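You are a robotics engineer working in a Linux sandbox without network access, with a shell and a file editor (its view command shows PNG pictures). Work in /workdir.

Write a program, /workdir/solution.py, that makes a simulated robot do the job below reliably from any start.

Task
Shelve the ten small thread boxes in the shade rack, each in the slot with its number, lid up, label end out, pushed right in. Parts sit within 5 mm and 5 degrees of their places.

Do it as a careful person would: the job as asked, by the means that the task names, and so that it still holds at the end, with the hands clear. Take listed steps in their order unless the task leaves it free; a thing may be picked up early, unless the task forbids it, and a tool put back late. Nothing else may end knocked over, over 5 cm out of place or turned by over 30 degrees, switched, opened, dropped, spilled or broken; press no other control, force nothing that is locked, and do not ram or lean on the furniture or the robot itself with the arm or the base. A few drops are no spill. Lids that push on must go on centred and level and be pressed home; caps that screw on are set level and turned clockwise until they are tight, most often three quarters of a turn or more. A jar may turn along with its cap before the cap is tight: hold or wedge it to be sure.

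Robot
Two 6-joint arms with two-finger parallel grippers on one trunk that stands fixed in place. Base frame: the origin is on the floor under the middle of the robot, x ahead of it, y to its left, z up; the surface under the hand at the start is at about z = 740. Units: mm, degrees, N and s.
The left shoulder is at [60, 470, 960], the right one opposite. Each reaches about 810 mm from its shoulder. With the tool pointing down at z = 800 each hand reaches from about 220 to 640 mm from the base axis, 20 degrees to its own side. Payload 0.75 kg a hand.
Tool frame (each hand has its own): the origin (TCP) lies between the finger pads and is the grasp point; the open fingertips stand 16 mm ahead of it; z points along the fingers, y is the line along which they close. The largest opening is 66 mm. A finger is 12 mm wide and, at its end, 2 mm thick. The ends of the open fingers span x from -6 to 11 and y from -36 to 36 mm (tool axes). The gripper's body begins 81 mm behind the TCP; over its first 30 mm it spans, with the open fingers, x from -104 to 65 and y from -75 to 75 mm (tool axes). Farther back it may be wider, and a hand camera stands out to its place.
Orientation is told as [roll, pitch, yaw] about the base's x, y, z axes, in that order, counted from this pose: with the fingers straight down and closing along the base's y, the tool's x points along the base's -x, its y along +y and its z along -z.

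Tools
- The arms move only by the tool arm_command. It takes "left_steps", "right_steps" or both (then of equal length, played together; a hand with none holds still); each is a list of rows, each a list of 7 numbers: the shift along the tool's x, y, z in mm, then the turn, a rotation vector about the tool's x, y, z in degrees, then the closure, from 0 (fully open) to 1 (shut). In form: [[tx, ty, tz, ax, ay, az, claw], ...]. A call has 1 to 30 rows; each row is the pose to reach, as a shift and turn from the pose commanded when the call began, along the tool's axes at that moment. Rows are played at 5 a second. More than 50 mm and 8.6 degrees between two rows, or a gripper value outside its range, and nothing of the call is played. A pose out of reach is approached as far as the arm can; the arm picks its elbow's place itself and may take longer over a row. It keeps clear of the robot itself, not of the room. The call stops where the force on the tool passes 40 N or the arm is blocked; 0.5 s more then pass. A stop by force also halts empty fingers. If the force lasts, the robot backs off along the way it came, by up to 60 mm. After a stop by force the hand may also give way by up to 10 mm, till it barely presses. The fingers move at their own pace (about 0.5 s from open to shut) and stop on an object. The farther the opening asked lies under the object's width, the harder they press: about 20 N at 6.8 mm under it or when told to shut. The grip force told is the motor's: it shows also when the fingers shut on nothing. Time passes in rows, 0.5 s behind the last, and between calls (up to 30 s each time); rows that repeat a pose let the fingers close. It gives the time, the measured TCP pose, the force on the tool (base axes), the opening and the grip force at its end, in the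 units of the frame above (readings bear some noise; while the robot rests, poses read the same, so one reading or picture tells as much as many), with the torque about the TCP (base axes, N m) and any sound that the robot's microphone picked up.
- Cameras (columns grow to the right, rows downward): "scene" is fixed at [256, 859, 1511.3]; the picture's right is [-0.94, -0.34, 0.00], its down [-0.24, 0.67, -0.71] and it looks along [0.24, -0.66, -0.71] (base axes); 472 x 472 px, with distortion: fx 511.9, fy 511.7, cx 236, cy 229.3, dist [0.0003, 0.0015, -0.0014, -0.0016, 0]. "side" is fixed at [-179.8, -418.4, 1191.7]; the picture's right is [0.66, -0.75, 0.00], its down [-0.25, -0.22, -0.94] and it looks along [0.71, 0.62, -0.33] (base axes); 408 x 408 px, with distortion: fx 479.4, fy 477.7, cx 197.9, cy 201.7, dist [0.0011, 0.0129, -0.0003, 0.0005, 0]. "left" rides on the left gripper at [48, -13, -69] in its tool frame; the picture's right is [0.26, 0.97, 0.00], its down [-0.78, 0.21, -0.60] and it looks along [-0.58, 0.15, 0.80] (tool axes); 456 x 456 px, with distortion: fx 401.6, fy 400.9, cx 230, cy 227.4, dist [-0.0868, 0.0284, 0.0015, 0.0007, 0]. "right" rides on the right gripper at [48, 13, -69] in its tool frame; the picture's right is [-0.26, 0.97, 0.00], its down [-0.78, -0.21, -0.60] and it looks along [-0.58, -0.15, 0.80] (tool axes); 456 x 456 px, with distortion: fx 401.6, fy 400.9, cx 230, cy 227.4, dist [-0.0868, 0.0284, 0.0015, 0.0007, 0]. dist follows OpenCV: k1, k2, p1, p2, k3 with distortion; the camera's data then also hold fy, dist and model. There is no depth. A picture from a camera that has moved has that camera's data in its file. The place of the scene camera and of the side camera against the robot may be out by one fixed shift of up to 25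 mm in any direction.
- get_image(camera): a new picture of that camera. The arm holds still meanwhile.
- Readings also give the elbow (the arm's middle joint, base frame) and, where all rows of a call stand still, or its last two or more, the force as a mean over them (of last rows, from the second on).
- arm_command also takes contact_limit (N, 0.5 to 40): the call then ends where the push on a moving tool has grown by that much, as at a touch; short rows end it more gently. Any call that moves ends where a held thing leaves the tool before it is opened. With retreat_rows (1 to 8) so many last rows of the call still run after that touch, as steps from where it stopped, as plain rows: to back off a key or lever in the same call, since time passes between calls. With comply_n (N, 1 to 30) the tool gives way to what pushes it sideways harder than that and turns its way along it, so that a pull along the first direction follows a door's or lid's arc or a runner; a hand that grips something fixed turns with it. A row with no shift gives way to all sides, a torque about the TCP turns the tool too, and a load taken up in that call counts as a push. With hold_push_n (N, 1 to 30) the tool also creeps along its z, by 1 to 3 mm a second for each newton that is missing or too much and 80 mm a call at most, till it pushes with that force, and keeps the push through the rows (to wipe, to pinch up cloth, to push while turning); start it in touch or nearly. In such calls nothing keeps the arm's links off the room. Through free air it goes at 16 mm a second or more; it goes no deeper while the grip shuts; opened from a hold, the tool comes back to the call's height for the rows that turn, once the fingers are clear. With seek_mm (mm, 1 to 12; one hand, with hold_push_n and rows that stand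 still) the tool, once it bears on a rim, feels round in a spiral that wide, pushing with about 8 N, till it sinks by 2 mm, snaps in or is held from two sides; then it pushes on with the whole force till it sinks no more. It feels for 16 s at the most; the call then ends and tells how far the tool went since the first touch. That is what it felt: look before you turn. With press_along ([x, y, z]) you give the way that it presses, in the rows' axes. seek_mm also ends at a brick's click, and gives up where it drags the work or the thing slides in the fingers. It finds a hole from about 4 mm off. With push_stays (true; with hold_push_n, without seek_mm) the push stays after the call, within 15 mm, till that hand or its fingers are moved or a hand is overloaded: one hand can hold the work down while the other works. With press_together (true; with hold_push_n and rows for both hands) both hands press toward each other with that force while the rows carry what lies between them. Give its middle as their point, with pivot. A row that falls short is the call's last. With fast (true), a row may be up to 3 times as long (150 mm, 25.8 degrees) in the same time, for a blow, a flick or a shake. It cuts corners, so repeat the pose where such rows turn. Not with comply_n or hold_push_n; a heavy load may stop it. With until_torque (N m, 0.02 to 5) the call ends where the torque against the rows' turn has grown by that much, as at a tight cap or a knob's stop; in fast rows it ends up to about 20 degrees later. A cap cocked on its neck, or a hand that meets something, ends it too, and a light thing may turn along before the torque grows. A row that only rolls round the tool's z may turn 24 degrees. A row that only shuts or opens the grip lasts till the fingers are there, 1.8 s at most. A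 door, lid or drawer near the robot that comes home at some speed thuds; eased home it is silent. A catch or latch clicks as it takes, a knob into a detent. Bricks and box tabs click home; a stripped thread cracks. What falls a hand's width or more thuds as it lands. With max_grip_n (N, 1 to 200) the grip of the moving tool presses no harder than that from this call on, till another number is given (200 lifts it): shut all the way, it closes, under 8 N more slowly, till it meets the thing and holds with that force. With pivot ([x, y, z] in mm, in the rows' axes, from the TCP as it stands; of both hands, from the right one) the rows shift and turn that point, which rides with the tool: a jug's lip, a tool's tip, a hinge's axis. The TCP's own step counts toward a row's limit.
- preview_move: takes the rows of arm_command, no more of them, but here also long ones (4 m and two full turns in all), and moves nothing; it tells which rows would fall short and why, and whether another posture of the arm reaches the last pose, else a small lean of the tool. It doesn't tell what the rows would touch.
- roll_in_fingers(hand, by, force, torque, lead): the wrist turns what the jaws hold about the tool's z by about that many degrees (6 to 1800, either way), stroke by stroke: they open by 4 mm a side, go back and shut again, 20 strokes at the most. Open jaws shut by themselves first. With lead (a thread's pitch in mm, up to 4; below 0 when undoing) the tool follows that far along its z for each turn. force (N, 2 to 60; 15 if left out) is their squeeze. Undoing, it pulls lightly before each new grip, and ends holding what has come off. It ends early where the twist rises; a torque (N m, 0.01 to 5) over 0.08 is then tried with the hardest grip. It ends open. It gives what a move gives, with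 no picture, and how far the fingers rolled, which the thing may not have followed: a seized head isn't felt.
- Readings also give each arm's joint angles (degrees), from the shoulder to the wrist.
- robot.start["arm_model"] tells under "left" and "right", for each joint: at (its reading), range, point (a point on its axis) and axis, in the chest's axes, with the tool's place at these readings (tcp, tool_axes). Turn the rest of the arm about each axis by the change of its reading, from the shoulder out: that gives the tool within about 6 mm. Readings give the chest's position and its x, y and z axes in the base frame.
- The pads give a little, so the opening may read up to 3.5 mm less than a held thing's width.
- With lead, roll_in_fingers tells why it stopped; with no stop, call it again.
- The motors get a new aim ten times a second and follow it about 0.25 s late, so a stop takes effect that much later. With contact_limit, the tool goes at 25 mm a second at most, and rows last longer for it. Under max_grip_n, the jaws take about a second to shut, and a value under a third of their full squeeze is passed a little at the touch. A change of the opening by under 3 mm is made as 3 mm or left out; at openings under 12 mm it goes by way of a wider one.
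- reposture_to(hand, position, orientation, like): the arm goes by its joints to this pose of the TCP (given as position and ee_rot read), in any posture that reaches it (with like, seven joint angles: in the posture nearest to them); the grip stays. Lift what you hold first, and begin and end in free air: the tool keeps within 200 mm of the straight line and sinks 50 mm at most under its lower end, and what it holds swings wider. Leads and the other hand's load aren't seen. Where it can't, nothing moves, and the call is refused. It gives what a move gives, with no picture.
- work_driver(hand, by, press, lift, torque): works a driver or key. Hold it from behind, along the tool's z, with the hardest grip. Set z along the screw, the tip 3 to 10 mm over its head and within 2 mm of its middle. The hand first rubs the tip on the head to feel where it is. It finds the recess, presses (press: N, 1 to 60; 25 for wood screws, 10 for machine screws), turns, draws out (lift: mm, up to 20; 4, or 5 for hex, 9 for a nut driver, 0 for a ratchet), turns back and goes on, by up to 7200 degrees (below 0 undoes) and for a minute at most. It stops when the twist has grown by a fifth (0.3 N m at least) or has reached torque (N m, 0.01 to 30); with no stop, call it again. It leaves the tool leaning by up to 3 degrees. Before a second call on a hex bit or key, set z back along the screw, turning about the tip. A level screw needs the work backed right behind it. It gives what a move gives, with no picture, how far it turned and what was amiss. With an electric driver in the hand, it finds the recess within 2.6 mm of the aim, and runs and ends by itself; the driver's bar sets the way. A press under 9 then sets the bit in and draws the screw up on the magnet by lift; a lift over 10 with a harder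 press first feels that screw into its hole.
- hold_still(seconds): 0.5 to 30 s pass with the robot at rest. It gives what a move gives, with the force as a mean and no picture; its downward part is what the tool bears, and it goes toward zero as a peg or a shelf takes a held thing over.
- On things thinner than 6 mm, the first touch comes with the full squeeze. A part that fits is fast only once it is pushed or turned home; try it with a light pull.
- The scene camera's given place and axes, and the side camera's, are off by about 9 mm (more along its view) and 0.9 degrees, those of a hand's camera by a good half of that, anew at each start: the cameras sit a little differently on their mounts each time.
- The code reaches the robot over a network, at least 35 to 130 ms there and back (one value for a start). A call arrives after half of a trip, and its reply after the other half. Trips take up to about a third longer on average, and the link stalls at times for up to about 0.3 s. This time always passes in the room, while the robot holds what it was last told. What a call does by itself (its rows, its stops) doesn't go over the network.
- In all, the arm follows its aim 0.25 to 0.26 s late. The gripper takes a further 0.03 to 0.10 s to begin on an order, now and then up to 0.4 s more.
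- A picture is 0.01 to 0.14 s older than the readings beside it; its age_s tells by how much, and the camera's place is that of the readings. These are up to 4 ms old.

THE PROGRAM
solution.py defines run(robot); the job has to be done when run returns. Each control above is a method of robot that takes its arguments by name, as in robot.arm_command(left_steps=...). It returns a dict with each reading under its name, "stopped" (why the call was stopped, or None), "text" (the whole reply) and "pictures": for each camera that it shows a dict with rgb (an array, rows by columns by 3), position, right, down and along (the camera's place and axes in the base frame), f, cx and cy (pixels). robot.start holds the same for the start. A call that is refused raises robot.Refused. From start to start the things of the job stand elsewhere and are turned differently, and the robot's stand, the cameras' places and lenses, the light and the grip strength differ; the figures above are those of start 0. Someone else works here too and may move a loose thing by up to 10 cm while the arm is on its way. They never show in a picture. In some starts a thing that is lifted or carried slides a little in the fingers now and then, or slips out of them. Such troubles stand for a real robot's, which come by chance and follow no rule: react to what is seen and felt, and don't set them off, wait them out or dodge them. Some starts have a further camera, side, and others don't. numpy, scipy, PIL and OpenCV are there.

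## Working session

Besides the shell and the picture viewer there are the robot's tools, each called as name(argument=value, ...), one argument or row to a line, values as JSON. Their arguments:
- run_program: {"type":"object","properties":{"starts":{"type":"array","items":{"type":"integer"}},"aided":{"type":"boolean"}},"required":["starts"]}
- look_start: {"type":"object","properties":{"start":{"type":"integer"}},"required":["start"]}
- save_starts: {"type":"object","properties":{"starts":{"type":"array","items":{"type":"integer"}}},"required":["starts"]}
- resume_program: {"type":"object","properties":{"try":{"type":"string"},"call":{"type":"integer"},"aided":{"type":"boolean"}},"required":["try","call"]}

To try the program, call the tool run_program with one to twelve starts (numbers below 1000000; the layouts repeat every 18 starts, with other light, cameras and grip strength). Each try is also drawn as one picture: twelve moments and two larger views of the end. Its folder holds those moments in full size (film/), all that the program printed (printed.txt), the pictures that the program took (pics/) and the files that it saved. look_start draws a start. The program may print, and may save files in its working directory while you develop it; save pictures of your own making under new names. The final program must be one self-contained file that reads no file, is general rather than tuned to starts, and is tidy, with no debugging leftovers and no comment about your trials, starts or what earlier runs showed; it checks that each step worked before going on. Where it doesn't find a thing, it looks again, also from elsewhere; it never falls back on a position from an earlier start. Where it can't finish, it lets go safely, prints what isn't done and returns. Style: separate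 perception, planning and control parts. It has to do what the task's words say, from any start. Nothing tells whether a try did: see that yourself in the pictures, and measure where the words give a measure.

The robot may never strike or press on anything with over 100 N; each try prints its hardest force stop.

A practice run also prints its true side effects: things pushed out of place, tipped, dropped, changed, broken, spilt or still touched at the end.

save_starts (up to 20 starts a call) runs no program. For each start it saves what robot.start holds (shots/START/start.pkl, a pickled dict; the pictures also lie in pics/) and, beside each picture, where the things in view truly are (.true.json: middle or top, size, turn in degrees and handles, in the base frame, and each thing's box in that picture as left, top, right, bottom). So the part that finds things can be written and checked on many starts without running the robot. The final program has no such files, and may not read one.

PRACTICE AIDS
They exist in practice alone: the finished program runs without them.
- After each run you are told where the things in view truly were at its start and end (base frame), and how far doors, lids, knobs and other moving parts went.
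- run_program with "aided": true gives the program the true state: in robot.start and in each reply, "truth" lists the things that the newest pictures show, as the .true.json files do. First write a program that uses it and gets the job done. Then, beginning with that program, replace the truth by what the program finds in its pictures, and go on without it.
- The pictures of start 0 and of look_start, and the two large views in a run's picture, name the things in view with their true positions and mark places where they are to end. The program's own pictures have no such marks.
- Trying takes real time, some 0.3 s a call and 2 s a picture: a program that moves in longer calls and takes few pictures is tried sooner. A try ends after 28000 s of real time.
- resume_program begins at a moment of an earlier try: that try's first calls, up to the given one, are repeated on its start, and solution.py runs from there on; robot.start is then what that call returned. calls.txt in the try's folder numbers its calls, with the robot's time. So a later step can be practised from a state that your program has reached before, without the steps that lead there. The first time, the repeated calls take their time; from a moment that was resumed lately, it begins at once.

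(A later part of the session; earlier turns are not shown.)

```bash
cd /workdir/dev/src; cat f_*.py g_*.py
```

```text
# ======================================================================================
# Control: moving one arm against its friction and working its fingers
# ======================================================================================

BRISK, CARRYING, GENTLE = 34.0, 22.0, 10.0
GRIP_FORCE = 16.0


class Interrupted(Exception):
    """A step did not go as planned."""


class Arm:
    """Poses given to an arm are true poses; paces are in mm a row."""

    def __init__(self, robot, side, world):
        self.robot, self.side, self.world = robot, side, world
        self.chain = world.estimate.chains[side]
        self.claw = 0.0
        self.trim = np.zeros((2, 6))
        self.read(robot.start)
        self.resync()

    @property
    def pose(self):
        return self.world.estimate.tool(self.side, self.joints)

    @property
    def load(self):
        load = self.world.load
        return load if load and load.side == self.side else None

    def read(self, reply):
        self.reply = reply
        self.opening = reply[self.side + "_gripper_width"]
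        joints = self.chain.solve(tool_reading(reply, self.side))
        signs = np.array([-1, 1, 1, -1, 1, -1]) if self.side == "left" else 1
        told = np.delete(reply[self.side + "_joint angles"], 2) * signs
        self.joints = joints if np.abs(joints - told).max() < 3 else told

    def drag(self, joints, sense):
        """How far the aim must lead each joint, for its weight and its friction, when it turns this way."""
        reach = np.linalg.norm((self.chain.forward(joints)[:3, 3] - self.chain.shoulder)[:2])
        weight = np.array([0, -0.0027 * reach - 0.22 * bool(self.load), -0.35, 0, 0, 0])
        friction = np.array([0.17, 0.3 + 0.0016 * reach, 0.42, 0.18, 0.21, 0.2])
        return weight + sense * friction + np.abs(sense) * np.where(sense > 0, self.trim[1], self.trim[0])

    def resync(self):
        """Sets the arm's aim anew, to a pose that leaves it where it is; rows count from that aim."""
        self.sense = np.zeros(6)
        self.aim = self.joints + self.drag(self.joints, self.sense)
        pose = self.chain.forward(self.aim)
        orientation = Rotation.from_matrix((pose @ DOWN)[:3, :3]).as_euler("xyz", degrees=True)
        try:
            self.read(self.robot.reposture_to(hand=self.side, position=pose[:3, 3].tolist(),
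                                              orientation=orientation.tolist(),
                                              like=list(self.reply[self.side + "_joint angles"])))
        except self.robot.Refused:
            pass

    def play(self, aims, **options):
        for first in range(0, len(aims), 30):
            batch, origin = aims[first:first + 30], inverse(self.chain.forward(self.aim))
            rows = [[*twist(origin @ self.chain.forward(aim)).tolist(), self.claw] for aim in batch]
            try:
                self.read(self.robot.arm_command(**{self.side + "_steps": rows}, **options))
            except self.robot.Refused as refusal:
                self.resync()
                raise Interrupted("the move was refused") from refusal
            self.aim = batch[-1]
            trouble = self.reply["stopped"] or ("out of reach" if "out of reach" in self.reply["text"] else None)
            if trouble:
                self.resync()
            if self.load and self.claw == 1 and self.opening < 2 * BOX_HALF[2] - 12:
                self.world.lose(self.pose)
                trouble = "the box slipped out"
            if trouble:
                raise Interrupted(trouble)

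    def time_path(self, path, pace):
        """Rows along a path of joint angles that start and end softly."""
        path = np.vstack([self.joints, path])
        places = np.array([self.chain.forward(joints)[:3, 3] for joints in path])
        steps = np.maximum(np.linalg.norm(np.diff(places, axis=0), axis=1), 5 * np.abs(np.diff(path, axis=0)).max(1))
        length = np.r_[0, np.cumsum(steps + 1e-6)]
        share = np.linspace(0, 1, int(1.3 * length[-1] / pace) + 3)[1:]
        stations = length[-1] * (0.3 * share + 0.35 * (1 - np.cos(math.pi * share)))
        return np.array([np.interp(stations, length, column) for column in path.T]).T

    def lead(self, path, pace):
        """Aims along a path of joint readings, each led by the joint's drag, and the joints that show their drag."""
        if not np.isfinite(path).all():
            raise Interrupted("out of reach")
        start, anchor, lead, aims = self.joints, self.joints, self.aim - self.joints, [self.aim]
        surplus = np.clip(lead - self.drag(start, self.sense), -0.4, 0.4)
        sense, moved, steady = self.sense, np.zeros(6, bool), self.sense != 0
        for joints in self.time_path(path, pace):
            turning = np.abs(joints - anchor) > 0.06
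            sense, anchor = np.where(turning, np.sign(joints - anchor), sense), np.where(turning, joints, anchor)
            moved, steady = moved | turning, steady & (sense == self.sense)
            carried = steady * np.exp(-np.abs(anchor - start) / 1.5)
            lead = np.where(moved, self.drag(anchor, sense) + carried * surplus, lead)
            aims += self.between(aims[-1], anchor + lead)
        self.sense = sense
        return aims[1:] + aims[-1:] if moved.any() else [], moved & (carried < 0.5)

    def follow(self, path, pace, touching=False):
        """Moves along a path; in free air, how far the joints fall short tunes their drag."""
        start = self.joints
        aims, telling = self.lead(path, pace)
        self.play(aims)
        if not touching:
            index = np.flatnonzero((np.abs(self.joints - start) > 0.3) & telling)
            misses = np.clip(self.joints - path[-1], -0.5, 0.5)
            self.trim[(self.sense[index] > 0).astype(int), index] -= 0.25 * misses[index]

    def rub(self, path, force):
        """Presses down on what the fingertips touch and keeps that up along a path."""
        down = -self.chain.forward(self.aim)[2, :3]
        self.play([self.aim] * 7 + self.lead(path, GENTLE)[0], hold_push_n=force, press_along=down.tolist())
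        self.resync()

    def between(self, first, last):
        """Aims from one to the next, no farther apart than rows may be."""
        step = twist(inverse(self.chain.forward(first)) @ self.chain.forward(last))
        count = int(max(np.linalg.norm(step[:3]) / 45, np.linalg.norm(step[3:]) / 7.5)) + 1
        return list(np.linspace(first, last, count + 1)[1:])

    def miss(self, goal):
        """How far the fingertips, or the ends of a held box, are from where this pose would put them."""
        probes = apply(self.load.pose, np.outer((-1, 1), X * BOX_HALF)) if self.load else [FINGERTIP]
        return np.abs(apply(goal, probes) - apply(self.pose, probes)).max()

    def settle(self, goal, tolerance):
        for slack in (0, 0.3, 0.8, 3):
            if tolerance + slack < self.miss(goal) < 9:
                self.follow(self.world.estimate.joints(self.side, goal)[None], GENTLE)
        if self.miss(goal) > tolerance + 3:
            raise Interrupted("the hand is held up")

    def set_opening(self, opening):
        claw = float(1 - opening / FULL_OPENING)
        if claw != self.claw:
            self.claw = claw
            self.play([self.aim] * 3, max_grip_n=GRIP_FORCE)

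    def look(self):
        picture = self.robot.get_image(camera=self.side)["pictures"][self.side]
        if self.side not in self.world.told_mounts:
            self.world.learn_mount(self.side, self.reply, picture)
        self.joints = self.world.observe(self.side, picture, self.opening)


# ======================================================================================
# The task
# ======================================================================================

MOST_STEPS = 160
MOST_PUSHES = 4
PRESS_FORCES = (4.0, 6.0, 8.0, 10.0)
SURVEY_SPOTS = [(-200, 110), (-200, 320), (-40, 280), (-200, -100), (-200, -310), (-40, -280)]


class Shelving:
    def __init__(self, robot):
        self.robot = robot
        self.world = World(robot.start)
        self.planner = Planner(self.world)
        self.arms = {side: Arm(robot, side, self.world) for side in SIDES}
        self.searches = dict.fromkeys(SLOTS, 0)
        self.pushes = dict.fromkeys(SLOTS, 0)
        self.drags = dict.fromkeys(SLOTS, 0)
        self.second_looks = 3
        self.surveyed = False

    # ---- Moving

    def line(self, arm, poses, pace, tolerance=None, touching=False):
        arm.follow(self.planner.line(arm.side, [arm.pose, *poses]), pace, touching)
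        if tolerance:
            arm.settle(poses[-1], tolerance)

    def travel(self, arm, goal):
        path = self.planner.route(arm.side, arm.pose, goal, arm.load and arm.load.pose)
        if path is None:
            raise Interrupted("no free path")
        arm.follow(path, CARRYING if arm.load else BRISK)

    def park(self, arm):
        if gap(arm.pose, self.planner.park_pose(arm.side)) > 30:
            self.travel(arm, self.planner.park_pose(arm.side))

    def use(self, side):
        """This arm, with the other out of its way."""
        for other in SIDES:
            if other != side:
                self.park(self.arms[other])
        return self.arms[side]

    # ---- Looking

    def look_from(self, side, pose):
        """Goes there and looks; if the way is barred, it looks from where the hand has got to."""
        arm = self.arms[side]
        try:
            self.travel(self.use(side), pose)
            arm.set_opening(FULL_OPENING)
        except Interrupted as trouble:
            print(f"A viewpoint was not reached: {trouble}.")
        arm.look()

    def look_at(self, target, distance, side=None, **manner):
        side = side or self.planner.nearest_side(target)
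        pose = self.planner.viewpoint(side, self.arms[side].pose, target, distance, **manner)
        if pose is not None:
            self.look_from(side, pose)

    def look_into_slots(self, y, distance=240, yaw=0):
        self.look_at(apply(self.world.rack, (-49, y, 85)), distance, self.planner.shelver, tilt=24.0, yaw=yaw)

    def find_rack(self):
        """Looks from one place after another till the rack and its swatches are known."""
        world = self.world
        scouting = itertools.cycle(grid((280, 360), (200, -200, 50, 400, -400)))
        for attempt in range(14):
            if world.rack_known():
                break
            if world.rack is None or attempt % 3 == 2 and not world.rack_sure:
                x, y = next(scouting)
                self.look_from("left" if y > 0 else "right", tool_pose((x, y, 1100)))
            else:
                self.look_at(apply(world.rack, (-50, 0, 70)), 400 - 20 * (attempt % 3), self.planner.shelver,
                             tilt=-4.0, yaw=(-10, 5, -25)[attempt % 3], through=(-16, 0, 16))
        return world.rack_known()

    def survey(self):
        """Finds the rack, takes close views of it, which show the arm's errors, and then views of the whole board."""
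        world = self.world
        if not self.find_rack():
            print("The rack was not found.")
            return False
        for y, tilt, yaw, distance in ((-90, 0, -25, 200), (-60, 24, 0, 170), (0, -10, 30, 220), (90, 8, 0, 170)):
            if world.rack_sure:
                self.look_at(apply(world.rack, (-50, y, 75)), distance, self.planner.shelver,
                             tilt=tilt, yaw=yaw, through=(-10, 0, 16))
        for spot in SURVEY_SPOTS:
            if world.rack_sure:
                self.look_at(apply(world.rack, (*spot, 42)), 330, yaw=0)
        self.surveyed = world.rack_sure
        return True

    def search(self, slot):
        """One more look for a missing box: round its last place, then all over the board; at first only for its lid."""
        world, count = self.world, self.searches[slot]
        spots = [apply(world.rack, (*spot, 42)) for spot in SURVEY_SPOTS]
        if slot in world.estimate.poses:
            last = np.r_[world.pose(slot)[:2, 3], BOARD_Z + 42]
            around = [last + shift for shift in (-60 * X, 90 * Y, -90 * Y, 60 * X)]
            spots = [last] + around + sorted(spots, key=lambda spot: np.linalg.norm(spot - last))
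        spots += list(apply(world.rack, grid((-130, -270), (-400, -210, 0, 210, 400), (42,))))
        self.searches[slot] = count + 1 if count + 1 < len(spots) else None
        if count < 2 and world.on_shelf(slot):
            self.look_into_slots(slot_pose(slot)[1, 3], 190, yaw=-20 * count)
        else:
            world.stray = slot if count else None
            self.look_at(spots[count], 340, yaw=(0, 30, -30)[count % 3])
            world.stray = None
        if slot not in world.missing:
            self.searches[slot] = 0

    def inspect(self):
        """Looks over the rack's front; a box that does not show in its slot counts as missing."""
        for y in (-70, 70):
            self.look_into_slots(y)
        if self.world.rack_sure:
            self.world.missing |= self.world.unconfirmed

    # ---- Handling a box

    def sight_box(self, arm, slot, play, needed=True):
        """Looks, and gives the box's pose if it and the things round it are where they were."""
        world, before = self.world, self.world.pose(slot)
        arm.look()
        if needed and world.rack_sure and slot not in world.in_sight:
            world.missing.add(slot)
        moved = np.abs(twist(inverse(before) @ world.pose(slot))).max() > play
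        if moved or world.missing - self.given_up() or not world.rack_sure:
            raise Interrupted("things are not where they were")
        return world.pose(slot)

    def pick(self, arm, job):
        world, slot = self.world, job.slot
        grasp, hover, load = job.pose(GRASPS), job.pose(HOVERS), Load(arm.side, slot, inverse(job.pose(HOLDS)))
        self.travel(arm, world.pose(slot) @ hover)
        arm.set_opening(FULL_OPENING)
        box = self.sight_box(arm, slot, 12)
        cost, opening = self.planner.grasp_costs(arm.side, slot, box, grasp[None], hover[None])
        if cost[0] > job.cost + 15:
            raise Interrupted("no room for the fingers")
        arm.set_opening(opening[0])
        above = box @ withdrawn(grasp, 38)
        try:
            self.line(arm, [above], CARRYING, 1.5)
            box = self.sight_box(arm, slot, 4, needed=False)
            self.line(arm, [box @ grasp], GENTLE, 2.5, touching=True)
            arm.set_opening(0)
            if not load.fills(arm.opening):
                raise Interrupted("the fingers did not close on the box")
        except Interrupted:
            arm.set_opening(opening[0])
            self.line(arm, [above, box @ hover], CARRYING)
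            arm.look()
            raise
        world.load = load
        self.line(arm, [raised(arm.pose, CARRY_LIFT)], GENTLE * 1.5)
        arm.look()
        if not arm.load.firm():
            self.lower(arm, box, withdrawn(grasp, 68))
            raise Interrupted("the box slid in the fingers")

    def check_load(self, arm):
        arm.look()
        if not (arm.load.measured and self.world.rack_sure):
            raise Interrupted("the held box or the rack is not where it was")

    def set_down(self, arm, stage, hover):
        self.travel(arm, raised(stage, CARRY_LIFT) @ inverse(arm.load.pose))
        arm.look()
        self.lower(arm, stage, hover)

    def lower(self, arm, stage, hover):
        """Stands the held box on what is below, draws the fingers off it and looks."""
        slot, tool = arm.load.slot, stage @ inverse(arm.load.pose)
        if self.world.estimate.margin(arm.side, np.array([raised(tool, 10), tool])).min() < 0:
            tool = raised(arm.pose, stage[2, 3] - (arm.pose @ arm.load.pose)[2, 3])
        self.line(arm, [raised(tool, 10)], GENTLE * 1.5, touching=True)
        self.line(arm, [raised(tool, -1.5)], GENTLE / 2, touching=True)
        arm.set_opening(FULL_OPENING)
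        self.world.release(arm.pose)
        self.line(arm, [stage @ withdrawn(inverse(stage) @ arm.pose, 44), stage @ hover], CARRYING)
        arm.look()
        if slot not in self.world.in_sight:
            self.world.missing.add(slot)

    def put_load_aside(self, arm):
        """Sets the held box down at a free place: flat or, if the hand would meet the board, on an edge."""
        load, grasp = arm.load, inverse(arm.load.pose)
        box, hover = arm.pose @ load.pose, withdrawn(grasp, 68)
        for pitch in (0, 12, -12, 30, -30):
            rest = resting(frame(rotation=Y * pitch) @ inverse(QUARTER_TURNS[load.quarter]))
            stage = self.planner.best_stage(arm.side, load.slot, box, rest, grasp[None], hover[None])[2]
            if stage is not None:
                return self.set_down(arm, stage, hover)
        raise Interrupted("no place to put the box")

    def put_load_below(self, arm):
        stage = level(arm.pose @ arm.load.pose, BOARD_Z + BOX_HALF[2])
        self.lower(arm, stage, withdrawn(inverse(arm.load.pose), 68))

    def let_go(self, arm):
        """Frees a hand of its box: at a free place if it can, else on whatever is right below."""
        for put_down in (self.put_load_aside, self.put_load_aside, self.put_load_below):
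            try:
                if arm.load:
                    put_down(arm)
            except Interrupted as trouble:
                print(f"The box was not set down as planned: {trouble}.")
        if arm.load:
            arm.set_opening(FULL_OPENING)
            self.world.lose(arm.pose)

    def steer(self, arm, box, tolerance):
        """Brings the held box to a pose, looks, and corrects; gives how far the box shifted in the fingers."""
        before = arm.load.pose
        self.line(arm, [box @ inverse(before)], GENTLE, tolerance)
        self.check_load(arm)
        shift = np.abs(apply(arm.load.pose, BOX_POINTS) - apply(before, BOX_POINTS)).max()
        if shift < 3:
            arm.settle(box @ inverse(arm.load.pose), tolerance)
        return shift

    def insert(self, arm, slot):
        """Carries the held box into its slot, stage by stage, till it can rest on the shelf."""
        planner, load = self.planner, arm.load
        self.travel(arm, planner.entry(slot) @ inverse(load.pose))
        for _ in range(4):
            self.check_load(arm)
            grasp = inverse(load.pose)
            if np.isinf(planner.shelving_cost(slot, grasp, planner.loose_blocks(slot))):
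                raise Interrupted("the box cannot be shelved as it is held")
            stations = ([(-61, 3.2), (-41, 2.8), (-22, 2.5)], [(-43, 4.0), (-22, 3.5)])[slot[0]]
            try:
                if all(self.steer(arm, planner.lane(slot, *station), 1.3) < 3 for station in stations):
                    return self.let_in(arm, slot, planner.release_depth(slot, grasp))
            except Interrupted:
                if not arm.load:
                    raise
            self.draw_out(arm, slot)
        raise Interrupted("the box does not go in")

    def draw_out(self, arm, slot):
        entry = self.planner.entry(slot)
        depth = (inverse(entry) @ arm.pose @ arm.load.pose)[0, 3]
        back = frame(-self.world.rack[:3, 0] * max(depth, 0)) @ arm.pose
        self.line(arm, [back, entry @ inverse(arm.load.pose)], GENTLE, touching=True)

    def let_in(self, arm, slot, nose):
        grasp = inverse(arm.load.pose)
        self.line(arm, [self.planner.lane(slot, nose, 1.5) @ grasp], GENTLE, 2.5, touching=True)
        self.line(arm, [self.planner.lane(slot, nose, -0.5) @ grasp], GENTLE, touching=True)
        arm.set_opening(RELEASE_OPENING)
        self.world.release(arm.pose)
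        self.line(arm, [self.planner.lane(slot, nose - self.planner.back_off(grasp), 3) @ grasp], GENTLE * 1.5)
        arm.look()

    def push(self, slot):
        """Pushes a box that rests in its lane home with both fingertips, draws back and looks."""
        planner, arm = self.planner, self.use(self.planner.shelver)
        home = SEATED_X - BOX_HALF[0]
        start = home + self.world.offset(slot)[0] - 14
        lean = planner.push_lean(slot, start)
        self.pushes[slot] += 1
        if lean is None:
            raise Interrupted("no way to push the box")
        ready = planner.push_pose(slot, start, lean)
        if gap(arm.pose, ready) > 25:
            self.travel(arm, raised(planner.push_pose(slot, start - 30, lean), 20))
        arm.set_opening(PUSH_OPENING)
        self.line(arm, [ready], GENTLE * 1.5, 2.0)
        try:
            self.line(arm, [planner.push_pose(slot, home + 1.0, lean)], GENTLE, touching=True)
        finally:
            self.world.shove(slot, apply(arm.pose, FINGERTIP))
            back = planner.push_pose(slot, min(start, home - 50), lean)
            self.line(arm, [back, raised(back, 22)], CARRYING)
        arm.set_opening(FULL_OPENING)
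        arm.look()

    def drag(self, plan):
        """Draws a box to where it can be grasped, with the fingertips on its top; each new try presses harder."""
        arm, slot, above = self.use(plan.side), plan.slot, raised(plan.press, 50)
        self.drags[slot] += 1
        self.travel(arm, above)
        self.sight_box(arm, slot, 5, needed=False)
        arm.set_opening(PUSH_OPENING)
        self.line(arm, [raised(plan.press, 12)], GENTLE * 1.5, 2.5)
        try:
            self.line(arm, [raised(plan.press, -1)], GENTLE / 2, touching=True)
            path = self.planner.line(arm.side, [arm.pose, frame(plan.shift) @ arm.pose])
            arm.rub(path, PRESS_FORCES[self.drags[slot] - 1])
        finally:
            shift = (arm.pose - plan.press)[:3, 3] * (X + Y)
            self.world.slide(slot, shift)
            self.line(arm, [frame(shift) @ above], GENTLE * 1.5, touching=True)

    def do(self, job):
        arm = self.use(job.side)
        try:
            self.pick(arm, job)
            if job.stage is None:
                self.insert(arm, job.slot)
            else:
                self.set_down(arm, job.stage, withdrawn(job.pose(HOLDS), 68) if job.quarter else job.pose(HOLD_HOVERS))
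        except Interrupted:
            self.planner.note_setback(job)
            raise

    # ---- The whole job

    def given_up(self):
        return {slot for slot in self.world.missing if self.searches[slot] is None}

    def left_to_do(self):
        return [slot for slot in SLOTS if not self.world.seated(slot)]

    def step(self):
        """Does the next thing; gives False when there is nothing more that can be done."""
        world = self.world
        sought = sorted(world.missing - self.given_up(), key=lambda slot: (self.searches[slot], slot))
        loose = [slot for slot in world.lying() if not world.seated(slot) and self.pushes[slot] < MOST_PUSHES]
        lined_up = [slot for slot in loose if world.in_lane(slot)]
        movable = [slot for slot in loose if self.drags[slot] < len(PRESS_FORCES)]
        if world.load:
            self.let_go(self.arms[world.load.side])
        elif not (world.rack_known() and self.surveyed):
            return self.survey()
        elif sought:
            self.search(sought[0])
        elif lined_up:
            self.push(lined_up[0])
        elif job := loose and self.planner.next_job(loose):
            self.do(job)
        elif plan := self.planner.next_drag(movable):
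            self.drag(plan)
        elif loose and self.second_looks:
            self.second_looks -= 1
            world.missing.update(loose)
        elif world.unconfirmed - world.missing - set(loose):
            self.inspect()
        else:
            return False
        return True

    def work(self):
        for arm in self.arms.values():
            arm.read(self.robot.hold_still(seconds=0.5))
            arm.look()
        for _ in range(MOST_STEPS):
            try:
                if not self.step():
                    return
            except (Interrupted, np.linalg.LinAlgError) as trouble:
                print(f"Trying again: {trouble}.")

    def finish(self):
        for arm in self.arms.values():
            try:
                self.let_go(arm)
                self.park(arm)
            except Interrupted as trouble:
                print(f"The {arm.side} hand could not draw back: {trouble}.")
        for tier, column in self.left_to_do():
            print(f"Not done: {('lower', 'upper')[tier]} shelf, slot {column + 1} from the left.")


def run(robot):
    shelving = Shelving(robot)
    shelving.work()
    shelving.finish()
```

```bash
cd /workdir/dev/src; cat d_*.py
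```

```text
# ======================================================================================
# World state: what the pictures so far say about the arms, the rack and the boxes
# ======================================================================================

SIDES = ("left", "right")
RACK = "rack"
FULL_OPENING = 66.0
SEATED_PLAY = 3.6

# An arm's error terms: joint offsets, sag under its own weight, shift of its base, twist of its flange,
# and a twist that holds only near the present posture.
OFFSETS, SAG, BASE, FLANGE, LOCAL = slice(0, 6), slice(6, 9), slice(9, 12), slice(12, 18), slice(18, 24)
ARM_SIGMAS = np.array([1, 1.2, 1.2, 2.5, 2.5, 2.5] + [0.5] * 3 + [3] * 3 + [1.5] * 3 + [0.5] * 3
                      + [0.7] * 3 + [0.18] * 3)
ON_BOARD = spread(80, 80, 0.4, 0.2, 0.2, 30)
ANYHOW = spread(80, 80, 80, 30, 30, 30)
MODEL_NOISE = spread(0.25, 0.25, 0.25, 0.15, 0.15, 0.15)
GATE = 30.0


def tool_reading(reply, side):
    pose = frame(reply[side + "_position"])
    pose[:3, :3] = Rotation.from_euler("xyz", reply[side + "_ee_rot"], degrees=True).as_matrix()
    return pose @ DOWN


class Estimate:
    """A Kalman filter over both arms' errors and the poses of the rack and the boxes."""

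    def __init__(self, start):
        self.chains = {side: Chain(start, side) for side in SIDES}
        self.errors = {side: np.zeros(24) for side in SIDES}
        self.mounts, self.poses = {}, {}
        self.span = {side: slice(24 * index, 24 * index + 24) for index, side in enumerate(SIDES)}
        self.span.update({name: slice(48 + 6 * index, 54 + 6 * index) for index, name in enumerate([RACK] + SLOTS)})
        self.covariance = spread(*ARM_SIGMAS, *ARM_SIGMAS, *np.zeros(66))

    @staticmethod
    def flex(joints, errors):
        upper, forearm = np.sin(joints[..., 1] * RAD), np.sin((joints[..., 1] + joints[..., 2]) * RAD)
        hand = np.sin((joints[..., 1] + joints[..., 2] + joints[..., 4]) * RAD)
        flex = np.zeros(joints.shape)
        flex[..., [1, 2, 4]] = np.stack([upper + 0.6 * forearm - 1.1, forearm - 0.8, hand], -1) * errors[SAG]
        return flex + errors[OFFSETS]

    def tool(self, side, joints, errors=None):
        """Where the tool truly is at these joint readings."""
        errors = self.errors[side] if errors is None else errors
        pose = self.chains[side].forward(joints + self.flex(joints, errors))
        return frame(errors[BASE]) @ pose @ nudge(errors[FLANGE] + errors[LOCAL])

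    def camera(self, side, joints, errors=None):
        return self.tool(side, joints, errors) @ self.mounts[side]

    def joints(self, side, poses):
        """The joint readings at which the tool truly has these poses."""
        errors = self.errors[side]
        true = self.chains[side].solve(frame(-errors[BASE]) @ poses @ inverse(nudge(errors[FLANGE] + errors[LOCAL])))
        return true - self.flex(true - self.flex(true, errors), errors)

    def margin(self, side, poses):
        return self.chains[side].margin(self.joints(side, poses))

    def remount(self, side, mount):
        """Takes a better place for the camera on the hand. A camera that sightings have placed stays where it is."""
        errors = self.errors[side]
        if errors.any():
            errors[FLANGE] = twist(nudge(errors[FLANGE]) @ self.mounts[side] @ inverse(mount))
        self.mounts[side] = mount

    def forget_posture(self, side, travel):
        """Lets the local error fade as the joints move away."""
        keep, index = math.exp(-travel / 15), np.arange(len(self.covariance))[self.span[side]][LOCAL]
        self.errors[side][LOCAL] *= keep
        self.covariance[index] *= keep
        self.covariance[:, index] *= keep
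        self.covariance[index, index] += ARM_SIGMAS[LOCAL] ** 2 * (1 - keep ** 2) + (ARM_SIGMAS[LOCAL] / 6) ** 2

    def put(self, name, pose, covariance):
        span = self.span[name]
        self.poses[name] = pose
        self.covariance[span] = self.covariance[:, span] = 0
        self.covariance[span, span] = covariance

    def predict(self, side, joints, name):
        """A thing's pose in the camera's axes, and how it depends on the filter's state."""
        pose, errors = self.poses[name], self.errors[side]
        seen = inverse(self.camera(side, joints)) @ pose
        jacobian = np.zeros((6, len(self.covariance)))
        for column, step in enumerate(np.eye(24) * 1e-3, self.span[side].start):
            change = inverse(self.camera(side, joints, errors + step) @ seen) @ pose
            jacobian[:, column] = np.r_[change[:3, 3], change[[2, 0, 1], [1, 2, 0]] / RAD] / 1e-3
        jacobian[:, self.span[name]] = np.kron(np.eye(2), pose[:3, :3].T)
        return seen, jacobian

    def expect(self, side, joints, name):
        seen, jacobian = self.predict(side, joints, name)
        return seen, jacobian @ self.covariance @ jacobian.T

    def update(self, side, joints, name, fit):
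        """Takes in a sighting, unless it contradicts what is known."""
        before = dict(self.errors), dict(self.poses)
        change = np.zeros(len(self.covariance))
        for _ in range(3):
            seen, jacobian = self.predict(side, joints, name)
            miss = twist(inverse(seen) @ fit.pose) + jacobian @ change
            cross = self.covariance @ jacobian.T
            weight = np.linalg.solve(np.eye(6) + fit.information @ (MODEL_NOISE + jacobian @ cross), fit.information)
            change = cross @ weight @ miss
            self.errors = {key: errors + change[self.span[key]] for key, errors in before[0].items()}
            self.poses = {key: self.moved(pose, change[self.span[key]]) for key, pose in before[1].items()}
        if miss @ weight @ miss > GATE:
            self.errors, self.poses = before
            return False
        self.covariance -= cross @ weight @ cross.T
        self.covariance = (self.covariance + self.covariance.T) / 2
        return True

    @staticmethod
    def moved(pose, change):
        return frame(pose[:3, 3] + change[:3], change[3:]) @ frame(-pose[:3, 3]) @ pose


@dataclass
class Load:
    """A box in a hand; its pose is in tool axes."""
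    side: str
    slot: tuple
    pose: np.ndarray
    measured: bool = False

    @property
    def quarter(self):
        """The face of the box that the hand came over."""
        return quarter(DOWN @ self.pose)

    def firm(self):
        """Whether the box was seen with the fingertips well down its sides."""
        x, _, z = apply(inverse(self.pose @ QUARTER_TURNS[self.quarter]), FINGERTIP)
        return self.measured and z < BOX_HALF[2] - 11 and abs(x) < BOX_HALF[0] - 8

    def fills(self, opening):
        return -5.5 < opening - 2 * BOX_HALF[1 + self.quarter % 2] < 3


class World:
    """Boxes go by the slot that they belong in."""

    def __init__(self, start):
        self.estimate = Estimate(start)
        self.told_mounts, self.last_joints = {}, {}
        self.finger_pictures = {side: [] for side in SIDES}
        self.finger_share = dict.fromkeys(SIDES, 0.0)
        self.swatches = {slot: [] for slot in SLOTS}
        self.lettering = dict.fromkeys(SLOTS, 0.0)
        self.missing = set(SLOTS)
        self.unconfirmed = set(SLOTS)
        self.creams = {side: [] for side in SIDES}
        self.stray = None
        self.in_sight = {}
        self.rack_sure = False
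        self.load = None

    @property
    def rack(self):
        return self.estimate.poses.get(RACK)

    def rack_known(self):
        return self.rack_sure and all(self.swatches.values())

    def pose(self, slot):
        return self.estimate.poses[slot]

    def lying(self):
        held = self.load and self.load.slot
        return [slot for slot in SLOTS if slot not in self.missing and slot != held]

    def blocks(self, *without):
        return [Block(self.pose(slot), BOX_HALF) for slot in self.lying() if slot not in without]

    def touching(self, slot):
        """The boxes that were last seen right by or under this one."""
        block = Block(self.pose(slot), BOX_HALF)
        return {other for other in SLOTS
                if other in self.estimate.poses and block.distance(apply(self.pose(other), BOX_POINTS)).min() < 8}

    def offset(self, slot):
        """The box's twist from its place in the rack."""
        return twist(inverse(self.rack @ slot_pose(slot)) @ self.pose(slot))

    def on_shelf(self, slot):
        """Whether the box was last known to rest on its shelf, lined up with its slot."""
        if slot not in self.estimate.poses:
            return False
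        x, y, z, roll, pitch, yaw = self.offset(slot)
        return (SHELF_FRONT[slot[0]] - SEATED_X < x < 10
                and abs(y) < 7 and abs(z) < 5 and max(abs(roll), abs(pitch)) < 5 and abs(yaw) < 9)

    def in_lane(self, slot):
        return slot in self.lying() and self.on_shelf(slot)

    def seated(self, slot):
        return self.in_lane(slot) and self.offset(slot)[0] > -SEATED_PLAY

    def release(self, tool):
        load, self.load = self.load, None
        self.estimate.put(load.slot, tool @ load.pose, spread(4, 4, 4, 3, 3, 3))
        self.unconfirmed = set(SLOTS)

    def shove(self, slot, fingertips):
        """Expects a box to lie just ahead of the fingertips that pushed it."""
        ahead = apply(inverse(self.rack @ slot_pose(slot)), fingertips)[0] + BOX_HALF[0]
        depth = np.clip(ahead, self.offset(slot)[0], 0)
        self.estimate.put(slot, self.rack @ slot_pose(slot) @ frame(X * depth), spread(4, 2.5, 1.5, 0.7, 0.7, 1.5))
        self.unconfirmed = set(SLOTS)

    def slide(self, slot, shift):
        """Expects a box to have gone along with the fingertips on its lid; it has to be found there."""
        self.estimate.put(slot, frame(shift) @ self.pose(slot), spread(12, 12, 1, 1, 1, 8))
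        self.missing.add(slot)

    def lose(self, tool):
        self.missing.add(self.load.slot)
        self.release(tool)

    def learn_mount(self, side, reply, picture):
        """Needs a picture taken at rest, with the readings that go with it."""
        self.told_mounts[side] = inverse(tool_reading(reply, side)) @ View(picture).told
        self.estimate.mounts[side] = self.told_mounts[side]

    def observe(self, side, picture, opening):
        """Takes in a hand camera's picture and gives the joint readings at which it was taken."""
        view, estimate = View(picture), self.estimate
        joints = estimate.chains[side].solve(view.told @ inverse(self.told_mounts[side]))
        estimate.forget_posture(side, np.abs(joints - self.last_joints.get(side, joints)).max())
        self.last_joints[side] = joints
        if opening > FULL_OPENING - 1 and self.finger_share[side] < 0.97 and len(self.finger_pictures[side]) < 16:
            self.see_fingers(side, picture, opening)
        view.mask_fingers(inverse(estimate.mounts[side]), opening)
        self.in_sight = {}
        if self.load and self.load.side == side:
            self.see_load(side, view)
        self.see_rack(side, view)
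        if self.rack_known():
            self.see_boxes(side, view)
        return joints

    def cover(self, side, *without):
        """What may hide things from the camera, in its axes."""
        blocks = self.blocks(*without) + rack_solids(self.rack)
        to_camera = inverse(self.estimate.camera(side, self.last_joints[side]))
        blocks = [Block(to_camera @ block.pose, block.half) for block in blocks]
        if self.load and self.load.side == side and self.load.slot not in without:
            blocks.append(Block(inverse(self.estimate.mounts[side]) @ self.load.pose, BOX_HALF + 1.5))
        return blocks

    def see_fingers(self, side, picture, opening):
        """Fits the open fingers to the mean of the pictures so far, in which their edges alone stay sharp."""
        self.finger_pictures[side].append(picture["rgb"])
        view = View({**picture, "rgb": np.mean(self.finger_pictures[side], axis=0)})
        fit = fit_fingers(view, inverse(self.told_mounts[side]), opening)
        if fit.share(least=50) > max(0.6, self.finger_share[side]):
            self.finger_share[side] = fit.share(least=50)
            self.estimate.remount(side, inverse(fit.pose))

    def see_load(self, side, view):
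        mount, load = self.estimate.mounts[side], self.load
        fit = fit_held_box(view, inverse(mount), load.pose, self.cover(side, load.slot))
        load.measured = fit is not None
        if fit:
            fit = fit.turned() if self.ends_swapped(load.slot, fit.label_evidence) else fit
            load.pose = mount @ fit.pose
            self.in_sight[load.slot] = fit

    def see_rack(self, side, view):
        estimate, joints = self.estimate, self.last_joints[side]
        if self.rack_sure:
            guess, covariance = estimate.expect(side, joints, RACK)
            fit = track_rack(view, guess, covariance, self.cover(side))
            if not (fit and estimate.update(side, joints, RACK, fit)):
                plain = project_edges(view, guess, RACK_EDGES, self.cover(side))[2].sum() > 140
                self.rack_sure = not (plain and inverse(guess)[0, 3] < SHELF_FRONT[0] - 20)
                return
        else:
            fit = self.find_rack_anew(side, view)
            if fit is None:
                return
        self.in_sight[RACK] = fit
        blocks = self.cover(side)
        for slot, tints in self.swatches.items():
            colour = swatch_tint(view, fit.pose, slot, blocks) if len(tints) < 5 else None
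            if colour is not None:
                tints.append(colour)

    def find_rack_anew(self, side, view):
        """Places the rack, with the boxes on its shelves, where it shows; gives the fit if it is sure."""
        estimate, joints = self.estimate, self.last_joints[side]
        camera, old = estimate.camera(side, joints), self.rack
        shelved = {slot: inverse(old) @ self.pose(slot) for slot in self.lying() if self.on_shelf(slot)}
        fit, sure = find_rack(view, camera, 0 if any(tier for tier, _ in shelved) else 1)
        if fit is None or old is not None and not sure:
            return None
        estimate.put(RACK, level(camera @ fit.pose, BOARD_Z), spread(80, 80, 0.1, 0.05, 0.05, 30))
        self.rack_sure = sure and estimate.update(side, joints, RACK, fit)
        for slot, pose in shelved.items():
            estimate.put(slot, self.rack @ pose, spread(4, 3, 2, 1, 1, 2))
        return fit if self.rack_sure else None

    def identify(self, colour):
        """The slot whose swatch has the lid's colour, if one clearly has."""
        if colour is None:
            return None
        misses = np.array([colour + np.log(CREAM) - np.median(self.swatches[slot], axis=0) for slot in SLOTS])
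        distances = colour_distance(misses)
        best, second = np.argsort(distances)[:2]
        return SLOTS[best] if distances[best] < min(0.35, 0.7 * distances[second]) else None

    def see_boxes(self, side, view):
        """Tracks the known boxes, looks at lids that none of them accounts for, and then for a stray box's colour."""
        held = self.load and self.load.slot
        for slot in SLOTS:
            if slot in self.estimate.poses and slot != held:
                self.see_known_box(side, view, slot)
        camera = self.estimate.camera(side, self.last_joints[side])
        for pose in find_ovals(view, camera):
            self.see_new_box(side, view, pose)
        if self.stray in self.missing and self.creams[side]:
            self.see_tumbled_box(side, view, self.stray)

    def see_new_box(self, side, view, guess):
        held = self.load and self.load.slot
        open_slots = [slot for slot in SLOTS if not (slot in self.in_sight or slot == held or self.seated(slot))]
        blocks = self.cover(side, *open_slots)
        fit = fit_new_box(view, guess, blocks)
        slot = fit and self.identify(lid_tint(view, fit.pose, blocks))
        if slot in open_slots:
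            self.take_sighting(side, view, slot, fit)

    def see_tumbled_box(self, side, view, slot):
        """What the picture leaves open about the way round goes by how the box last lay."""
        camera = self.estimate.camera(side, self.last_joints[side])
        cream, blocks = np.median(self.creams[side], axis=0), self.cover(side)
        shade = cream - np.log(CREAM) + np.median(self.swatches[slot], axis=0)
        last, options = self.estimate.poses.get(slot, np.eye(4)), []
        for fit in find_tumbled_boxes(view, camera, shade, blocks):
            pose, colours = camera @ fit.pose, rim_colours(view, camera, fit.pose, blocks)
            lowest = apply(pose, BOX_POINTS)[:, 2].min() - BOARD_Z
            room = min(block.distance(apply(fit.pose, BOX_POINTS)).min() for block in blocks)
            matching = sum(self.identify(colour - cream) == slot for colour in colours)
            if -6 < lowest < 50 and room > -6 and matching > max(0.7 * len(colours), 10):
                doubt = 3 * fit.missed() + np.linalg.norm(twist(inverse(last) @ pose)[3:]) / 40
                options.append((fit.found.sum() - doubt + 12 * (np.abs(pose[2, :3]).max() > 0.99), fit))
        if options:
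            self.take_sighting(side, view, slot, max(options, key=lambda option: option[0])[1])
            self.missing -= self.touching(slot)

    def see_known_box(self, side, view, slot):
        guess, covariance = self.estimate.expect(side, self.last_joints[side], slot)
        blocks = self.cover(side, slot)
        fit = track_box(view, guess, covariance, blocks, bare=self.pose(slot)[2, 2] < 0.9 and slot not in self.missing)
        if fit and (self.on_shelf(slot) or self.identify(lid_tint(view, fit.pose, blocks)) in (slot, None)):
            self.take_sighting(side, view, slot, fit)
        elif faces_camera(guess, 25) and guess[2, 3] < 520 and not self.seated(slot):
            if project_edges(view, guess, OVAL_EDGES, blocks)[2].mean() > 0.8:
                self.missing.add(slot)

    def take_sighting(self, side, view, slot, fit):
        estimate, joints = self.estimate, self.last_joints[side]
        known = slot in estimate.poses
        if known and (estimate.camera(side, joints) @ fit.pose)[:3, 0] @ self.pose(slot)[:3, 0] < 0:
            fit = fit.turned()
        if not (known and estimate.update(side, joints, slot, fit)):
            if self.seated(slot):
                return
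            pose = estimate.camera(side, joints) @ fit.pose
            if not (known and gap(pose, self.pose(slot)) < 15):
                self.lettering[slot] = 0.0
            estimate.put(slot, level(pose, BOARD_Z + BOX_HALF[2]), ON_BOARD)
            if not estimate.update(side, joints, slot, fit):
                estimate.put(slot, pose, ANYHOW)
                estimate.update(side, joints, slot, fit)
        if self.ends_swapped(slot, lettering_bias(view, fit.pose, self.cover(side, slot)) + fit.label_evidence):
            estimate.poses[slot], fit = self.pose(slot) @ HALF_TURN, fit.turned()
        cream = view.colour(apply(fit.pose, OVAL_GROUND)) if fit.share(OVAL, 50) > 0.9 else None
        if cream is not None and not self.on_shelf(slot):
            self.creams[side].append(np.log(cream + 8))
        self.missing.discard(slot)
        self.unconfirmed.discard(slot)
        self.in_sight[slot] = fit

    def ends_swapped(self, slot, evidence):
        """Adds to the evidence for the box's label end; gives whether it now speaks for the other end."""
        total = self.lettering[slot] + evidence
        self.lettering[slot] = min(abs(total), 2.0)
        return total < 0
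```

```bash
cd /workdir/dev; cat debug.py harness2.py mv2.py layouts.py; cat ../runs/017_start8/printed.txt | tail -60; ls ../runs/017_start8
```

```text
# ---- development recorder
import copy, pickle, time, traceback, os
np.set_printoptions(suppress=True,linewidth=220,precision=1)
import sys,types
_m=sys.modules['sol']=types.ModuleType('sol')
for _k,_v in list(globals().items()):
    if isinstance(_v,type) and _v.__module__==__name__: _v.__module__='sol'; setattr(_m,_k,_v)
_S=dict(n=0,calls=0,t=0,truth=None); _MOV=[]
import builtins
_LOG=open('log.txt','w')
def _p(*a): builtins.print('[%d %.0f]'%(_S['calls'],_S['t']),*a,file=_LOG,flush=True)
def print(*a): _p('SAY',*a); builtins.print(*a)
class _Rob:
    def __init__(s,r): s._r=r; s.start=r.start; s.Refused=r.Refused
    def __getattr__(s,k):
        f=getattr(s._r,k)
        def g(**kw):
            try: r=f(**kw)
            except s.Refused as e: _p('REFUSED',k,e); raise
            _S['calls']+=1; _S['t']=r.get('time_s',_S['t'])
            if 'truth' in r: _S['truth']=r['truth']
            if 'hold_push_n' in kw: _p('RUB',kw['hold_push_n'],[r.get(a+'_ft_force') for a in SIDES if a+'_steps' in kw],r['text'].split('\n')[0][:150])
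            if r.get('stopped'): _p('STOPPED',k,r['stopped'])
            if k!='get_image':
                x=[l for l in r['text'].split('\n') if not l.startswith(('left_','right_','time_s','chest','truth')) and l.strip()]
                x=[l for l in x if not l.startswith(('Played','played','left joints allow','right joints allow'))]
                if x and x!=_S.get('x'): _p('TEXT',str(x)[:300])
                _S['x']=x
            return r
        return g
def _nm(k): return 'rack' if k==RACK else '%d%d'%k
_obs=World.observe
def _observe(self,side,picture,opening):
    fp=self.finger_pictures; self.finger_pictures={k:[] for k in fp}; snap=pickle.dumps(self); self.finger_pictures=fp; t=time.process_time(); miss=set(self.missing); old={k:v.copy() for k,v in self.estimate.poses.items()}
    q=self.estimate.chains[side].solve(View(picture).told@inverse(self.told_mounts[side])); t0=self.estimate.tool(side,q)
    r=_obs(self,side,picture,opening); n=_S['n']; _S['n']+=1
    os.makedirs('looks',exist_ok=True)
    pic={k:v for k,v in picture.items() if k!='rgb'}; pic['png']=cv2.imencode('.png',np.asarray(picture['rgb']))[1]
    pickle.dump((snap,side,pic,opening,_S['truth']),open('looks/%03d.pkl'%n,'wb'))
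    o=['%s:%.2f/%d'%(_nm(k),f.share(),f.expected.sum()) for k,f in self.in_sight.items()]
    mv=['%s%s'%(_nm(k),twist(inverse(old[k])@p)) for k,p in self.estimate.poses.items() if k in old and np.abs(twist(inverse(old[k])@p)).max()>3 and k in self.in_sight and not (self.load and self.load.slot==k)]
    _p('look',n,side[0],*o,'dtool',self.estimate.tool(side,r)[:3,3]-t0[:3,3],('held %s %s'%(twist(inverse(self.load.pose)@DOWN),self.load.measured) if self.load else ''),('MOVED '+' '.join(mv) if mv else ''),('MISSING %s'%(self.missing-miss) if self.missing-miss else ''))
    if self.load and self.rack is not None:
        B=inverse(self.rack@slot_pose(self.load.slot))@self.estimate.tool(side,r)@self.load.pose
        if abs(B[1,3])<15 and B[0,3]>-190: _p('    nose',apply(B,(60+SEATED_X,0,0)),'rpy',twist(B)[3:])
    _S['truth']=None
    return r
World.observe=_observe
_fol=Arm.follow
def _follow(self,path,pace,touching=False):
    q0=self.joints.copy(); s0=self.sense.copy(); _fol(self,path,pace,touching)
    e=self.pose[:3,3]-self.world.estimate.tool(self.side,path[-1])[:3,3]
    _MOV.append((self.side,q0,path[-1],self.joints.copy(),self.aim.copy(),s0,self.sense.copy(),pace,touching,self.load is not None))
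    if os.environ.get('V') or VERBOSE: _p('  mv',self.side[0],pace,self.pose[:3,3].round(),'err',e,'w',self.opening)
Arm.follow=_follow
def _wrap(name,desc):
    f=getattr(Shelving,name)
    def g(self,*a,**k):
        _p(name.upper(),desc(self,*a)); r=f(self,*a,**k)
        if name=='push': _p('  offset',self.world.offset(a[0]))
        return r
    setattr(Shelving,name,g)
_wrap('do',lambda s,j:(j.side,j.slot,'%.0f'%j.cost,GRASP_TABLE[j.choice],j.quarter,twist(s.world.pose(j.slot)),None if j.stage is None else twist(j.stage)[[0,1,5]]))
_wrap('push',lambda s,k:(k,s.world.offset(k)))
_wrap('drag',lambda s,p:(p.side,p.slot,'%.0f'%p.cost,twist(inverse(s.world.pose(p.slot))@p.press@DOWN),p.shift,twist(inverse(s.world.rack)@s.world.pose(p.slot))))
_wrap('search',lambda s,k:k)
_wrap('put_load_aside',lambda s,a:'')
_wrap('draw_out',lambda s,a,k:'')
_wrap('finish',lambda s:(twist(s.world.rack),[s.world.offset(k)[0].round(1).item() for k in s.world.lying()],s.world.estimate.errors,s.world.finger_share))
_run=run
VERBOSE=True
def run(robot):
    _S['truth']=robot.start.get('truth')
    try: _run(_Rob(robot))
    except Exception: traceback.print_exc(); print(traceback.format_exc())
    pickle.dump(_MOV,open('moves.pkl','wb'))


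# ---- practice harness: drags boxes into tight spots, to exercise the freeing code
_survey=Shelving.survey; _nj=Planner.next_job
_T=[(0,0),(1,2)]
def _hsurvey(self):
    r=_survey(self); w=self.world
    for k,goal in (((0,0),(24,181)),((1,2),(24,-182))):
        for _ in range(2):
            shift=(apply(w.rack,(*goal,0))-w.pose(k)[:3,3])*(X+Y)
            if np.linalg.norm(shift)<8: break
            d=min((self.planner.drag(s,k,shift) for s in SIDES),key=lambda d:d.cost)
            _p('HARNESS',k,shift,d.cost)
            if not np.isfinite(d.cost): break
            try: self.drag(d)
            except Interrupted as e: _p('HARNESS fail',e)
            while k in w.missing and self.searches[k] is not None: self.search(k)
            _p('HARNESS now',twist(inverse(w.rack)@w.pose(k)))
        self.drags[k]=0
    for k,shift in (((1,3),(-30,-30,0)),((0,2),(-40,0,0))):
        d=min((self.planner.drag(s,k,np.array(shift,float)) for s in SIDES),key=lambda d:d.cost)
        if np.isfinite(d.cost) and clearance((frame(shift)@w.pose(k))[None],BOX_POINTS,w.blocks(k))[0]>5:
            try: self.drag(d)
            except Interrupted as e: _p('HARNESS fail',e)
            while k in w.missing and self.searches[k] is not None: self.search(k)
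    return r
Shelving.survey=_hsurvey
def _hnj(self,slots):
    s=[k for k in slots if k in _T and self.failures[k]==0 and apply(inverse(self.world.rack),self.world.pose(k)[:3,3])[0]>-150]
    if not s: raise SystemExit
    return _nj(self,s)
Planner.next_job=_hnj
_nd=Planner.next_drag
Planner.next_drag=lambda self,slots:_nd(self,[k for k in slots if k in _T and apply(inverse(self.world.rack),self.world.pose(k)[:3,3])[0]>-150])
_work=Shelving.work
def _hwork(self):
    try: _work(self)
    except SystemExit: pass
Shelving.work=_hwork
Shelving.left_to_do=lambda self:[]
from layouts import *
import time
for s,B in pickle.load(open(sys.argv[1],'rb'))[::int(sys.argv[2])]:
    W=mock(s); P=Planner(W); W.missing=set(SLOTS)-set(B); W.estimate.poses.update(B); k=list(B)[0]
    o=[s,k,twist(inverse(W.rack)@W.pose(k))[[0,1,5]].round()]
    for it in range(4):
        t=time.time(); d=P.next_drag(list(B)); t=time.time()-t
        if d is None: o.append('NODRAG'); break
        i=np.abs(level(W.pose(k),788)@PRESSES-d.press).sum((1,2)).argmin()
        r=P.route(d.side,P.park_pose(d.side),raised(d.press,50))
        o+=[d.side[0],'%.0f'%d.cost,PRESS_TABLE[i],d.shift[:2].round(),'%.0fs'%t,'NOROUTE' if r is None else '']
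        W.estimate.poses[k]=frame(d.shift)@W.pose(k); j=P.next_job(list(B))
        if j: o.append('job %.0f'%j.cost); break
    print(*o,flush=True)
import sys; sys.path.insert(0,'/workdir/dev')
import lib; from lib import *
NOM={(1,0):(-194,-267),(0,3):(-189,-349),(1,2):(-34,-205),(0,1):(-34,-290),(1,4):(-200,-100),(1,3):(-210,130),(0,2):(-194,267),(1,1):(-189,349),(0,0):(-34,205),(0,4):(-34,290)}
def layout(s):
    T={}
    for f in glob.glob(f'/workdir/shots/{s}/pics/*.true.json'):
        for x in json.load(open(f))['things']: T[(x['name'],tuple(x['centre']))]=x
    r=[x['centre'] for x in T.values() if x['name']=='shade rack'] or [[x['centre'][0],x['centre'][1]] for x in T.values() if x['name']=='shade rack board'] or [[584,190]]
    r=np.array(r[0][:2]); B=[x for x in T.values() if x['name'][:5]=='small']
    C=np.array([[np.linalg.norm(np.array(b['centre'][:2])-r-n)**2 for b in B] for n in NOM.values()]); i,j=linear_sum_assignment(C)
    return frame((*r,746)),{k:frame(B[b]['centre'],Z*(B[b]['yaw']+90)) for k,b in zip(NOM,j)}
def mock(s):
    d=pickle.load(open(f'/workdir/shots/{s}/start.pkl','rb')); W=World(d); r,B=layout(s); W.estimate.poses.update(B); W.estimate.poses[RACK]=r; W.missing=set(); W.rack_sure=True
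    for k in SIDES: W.estimate.mounts[k]=nominal_mount(k)
    return W
Trying again: no free path.
The box was not set down as planned: no place to put the box.
The box was not set down as planned: no place to put the box.
calls.txt
film
film.png
log.txt
looks
moves.pkl
pics
printed.txt
solution.py
```

```bash
cd /workdir/dev; cat mv1.py t9.py ed.py; ls /tmp/*.pkl
```

```text
from layouts import *
import time
def graspable(P,W,k):
    return min(P.grasp_costs(s,k,W.pose(k),GRASPS,HOVERS)[0].min() for s in SIDES)
bad=[]; n=0; hi=[]
for s in map(int,sys.argv[2:]):
    rng=np.random.default_rng(s); W=mock(s); P=Planner(W); B={k:W.pose(k) for k in SLOTS}
    for k in SLOTS:
        for t in range(8):
            for _ in range(100):
                a,r=rng.uniform(0,2*np.pi),rng.uniform(50,100); p=frame((r*np.cos(a),r*np.sin(a),0))@B[k]; c=apply(inverse(W.rack),p[:3,3])
                W.missing=set()
                if abs(c[0])<285 and abs(c[1])<375 and clearance(p[None],BOX_POINTS,W.blocks(k)+rack_bulk(W.rack)+keep_outs(W.rack)[1:2])[0]>6: break
            else: continue
            n+=1; W.estimate.poses[k]=p
            near=[o for o in SLOTS if o!=k and clearance(p[None],BOX_POINTS,[Block(B[o],BOX_HALF)])[0]<35]
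            left=[k]+near; W.missing=set(SLOTS)-set(left)
            while left:
                g=next((o for o in left if np.isfinite(graspable(P,W,o))),None)
                if g is None: break
                left.remove(g); W.missing.add(g)
            if left:
                bad.append((s,{o:W.pose(o) for o in left})); print(s,W.rack[:2,3],[(o,twist(inverse(W.rack)@W.pose(o))[[0,1,5]].round()) for o in left],'gap %.0f'%clearance(p[None],BOX_POINTS,rack_bulk(W.rack))[0],flush=True)
            W.estimate.poses[k]=B[k]
print(len(bad),'of',n); pickle.dump(bad,open(sys.argv[1],'wb'))
import sys; sys.path.insert(0,'dev')
from layouts import *
import time
for s in map(int,sys.argv[1:]):
    W=mock(s); P=Planner(W); t=time.time(); o=[]; at={k:P.park_pose(k) for k in SIDES}
    def go(side,g,load=None):
        r=P.route(side,at[side],g,load); at[side]=g
        if r is None: o.append('NOROUTE'); return
        z=max(W.estimate.tool(side,q)[2,3] for q in r[::4])
        if load is not None and z>max(g[2,3],850)+15: o.append('high%d'%z)
    for it in range(30):
        todo=[k for k in SLOTS if not W.seated(k)]
        if not todo: break
        j=P.next_job(todo)
        if j is None: o.append('STUCK %s'%[(k,twist(W.pose(k))[[0,1,5]].round()) for k in todo]); break
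        u=GRASP_TABLE[j.choice]; o.append('%s%d%d%s:%.0f(%d,%d,%d,%d%s)'%(j.side[0],*j.slot,'' if j.stage is None else 'R',j.cost,*u[:4],""))
        other=SIDES[j.side=='left']; go(other,P.park_pose(other))
        b=W.pose(j.slot); G=GRASPS[j.choice]; go(j.side,b@HOVERS[j.choice]); at[j.side]=raised(b@G,CARRY_LIFT); G=HOLDS[j.choice]; W.load=Load(j.side,j.slot,inverse(G))
        if j.stage is None:
            go(j.side,P.entry(j.slot)@G,inverse(G)); W.load=None; W.estimate.poses[j.slot]=W.rack@slot_pose(j.slot)
            l=P.push_lean(j.slot,P.release_depth(j.slot,G)-136)
            if l is None: o.append('NOPUSH'); l=(36,0)
            elif l!=(36,0): o[-1]+='p%d/%d'%l
            at[j.side]=raised(P.push_pose(j.slot,-95,l),25)
        else:
            go(j.side,raised(j.stage@G,CARRY_LIFT),inverse(G)); W.load=None; W.estimate.poses[j.slot]=j.stage; at[j.side]=j.stage@HOLD_HOVERS[j.choice]
    o=[x for x in o if x[0] not in 'lr' or float(x.split(':')[1].split('(')[0])>22 or x[-1].isalpha()]; print(s,it,W.rack[:2,3],'%.0fs'%(time.time()-t),*o,flush=True)
def sub(f,a,b):
    import glob
    f=glob.glob('/workdir/dev/src/%s*'%f)[0]
    s=open(f).read(); assert s.count(a)==1,(f,a,s.count(a)); open(f,'w').write(s.replace(a,b))
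def between(f,a,b,new):
    import glob
    f=glob.glob('/workdir/dev/src/%s*'%f)[0]
    s=open(f).read(); assert s.count(a)==1,(f,a,s.count(a)); i=s.index(a); j=s.index(b,i+len(a)) if b else len(s); open(f,'w').write(s[:i]+new+s[j:])
/tmp/bad0.pkl
/tmp/bad1.pkl
```

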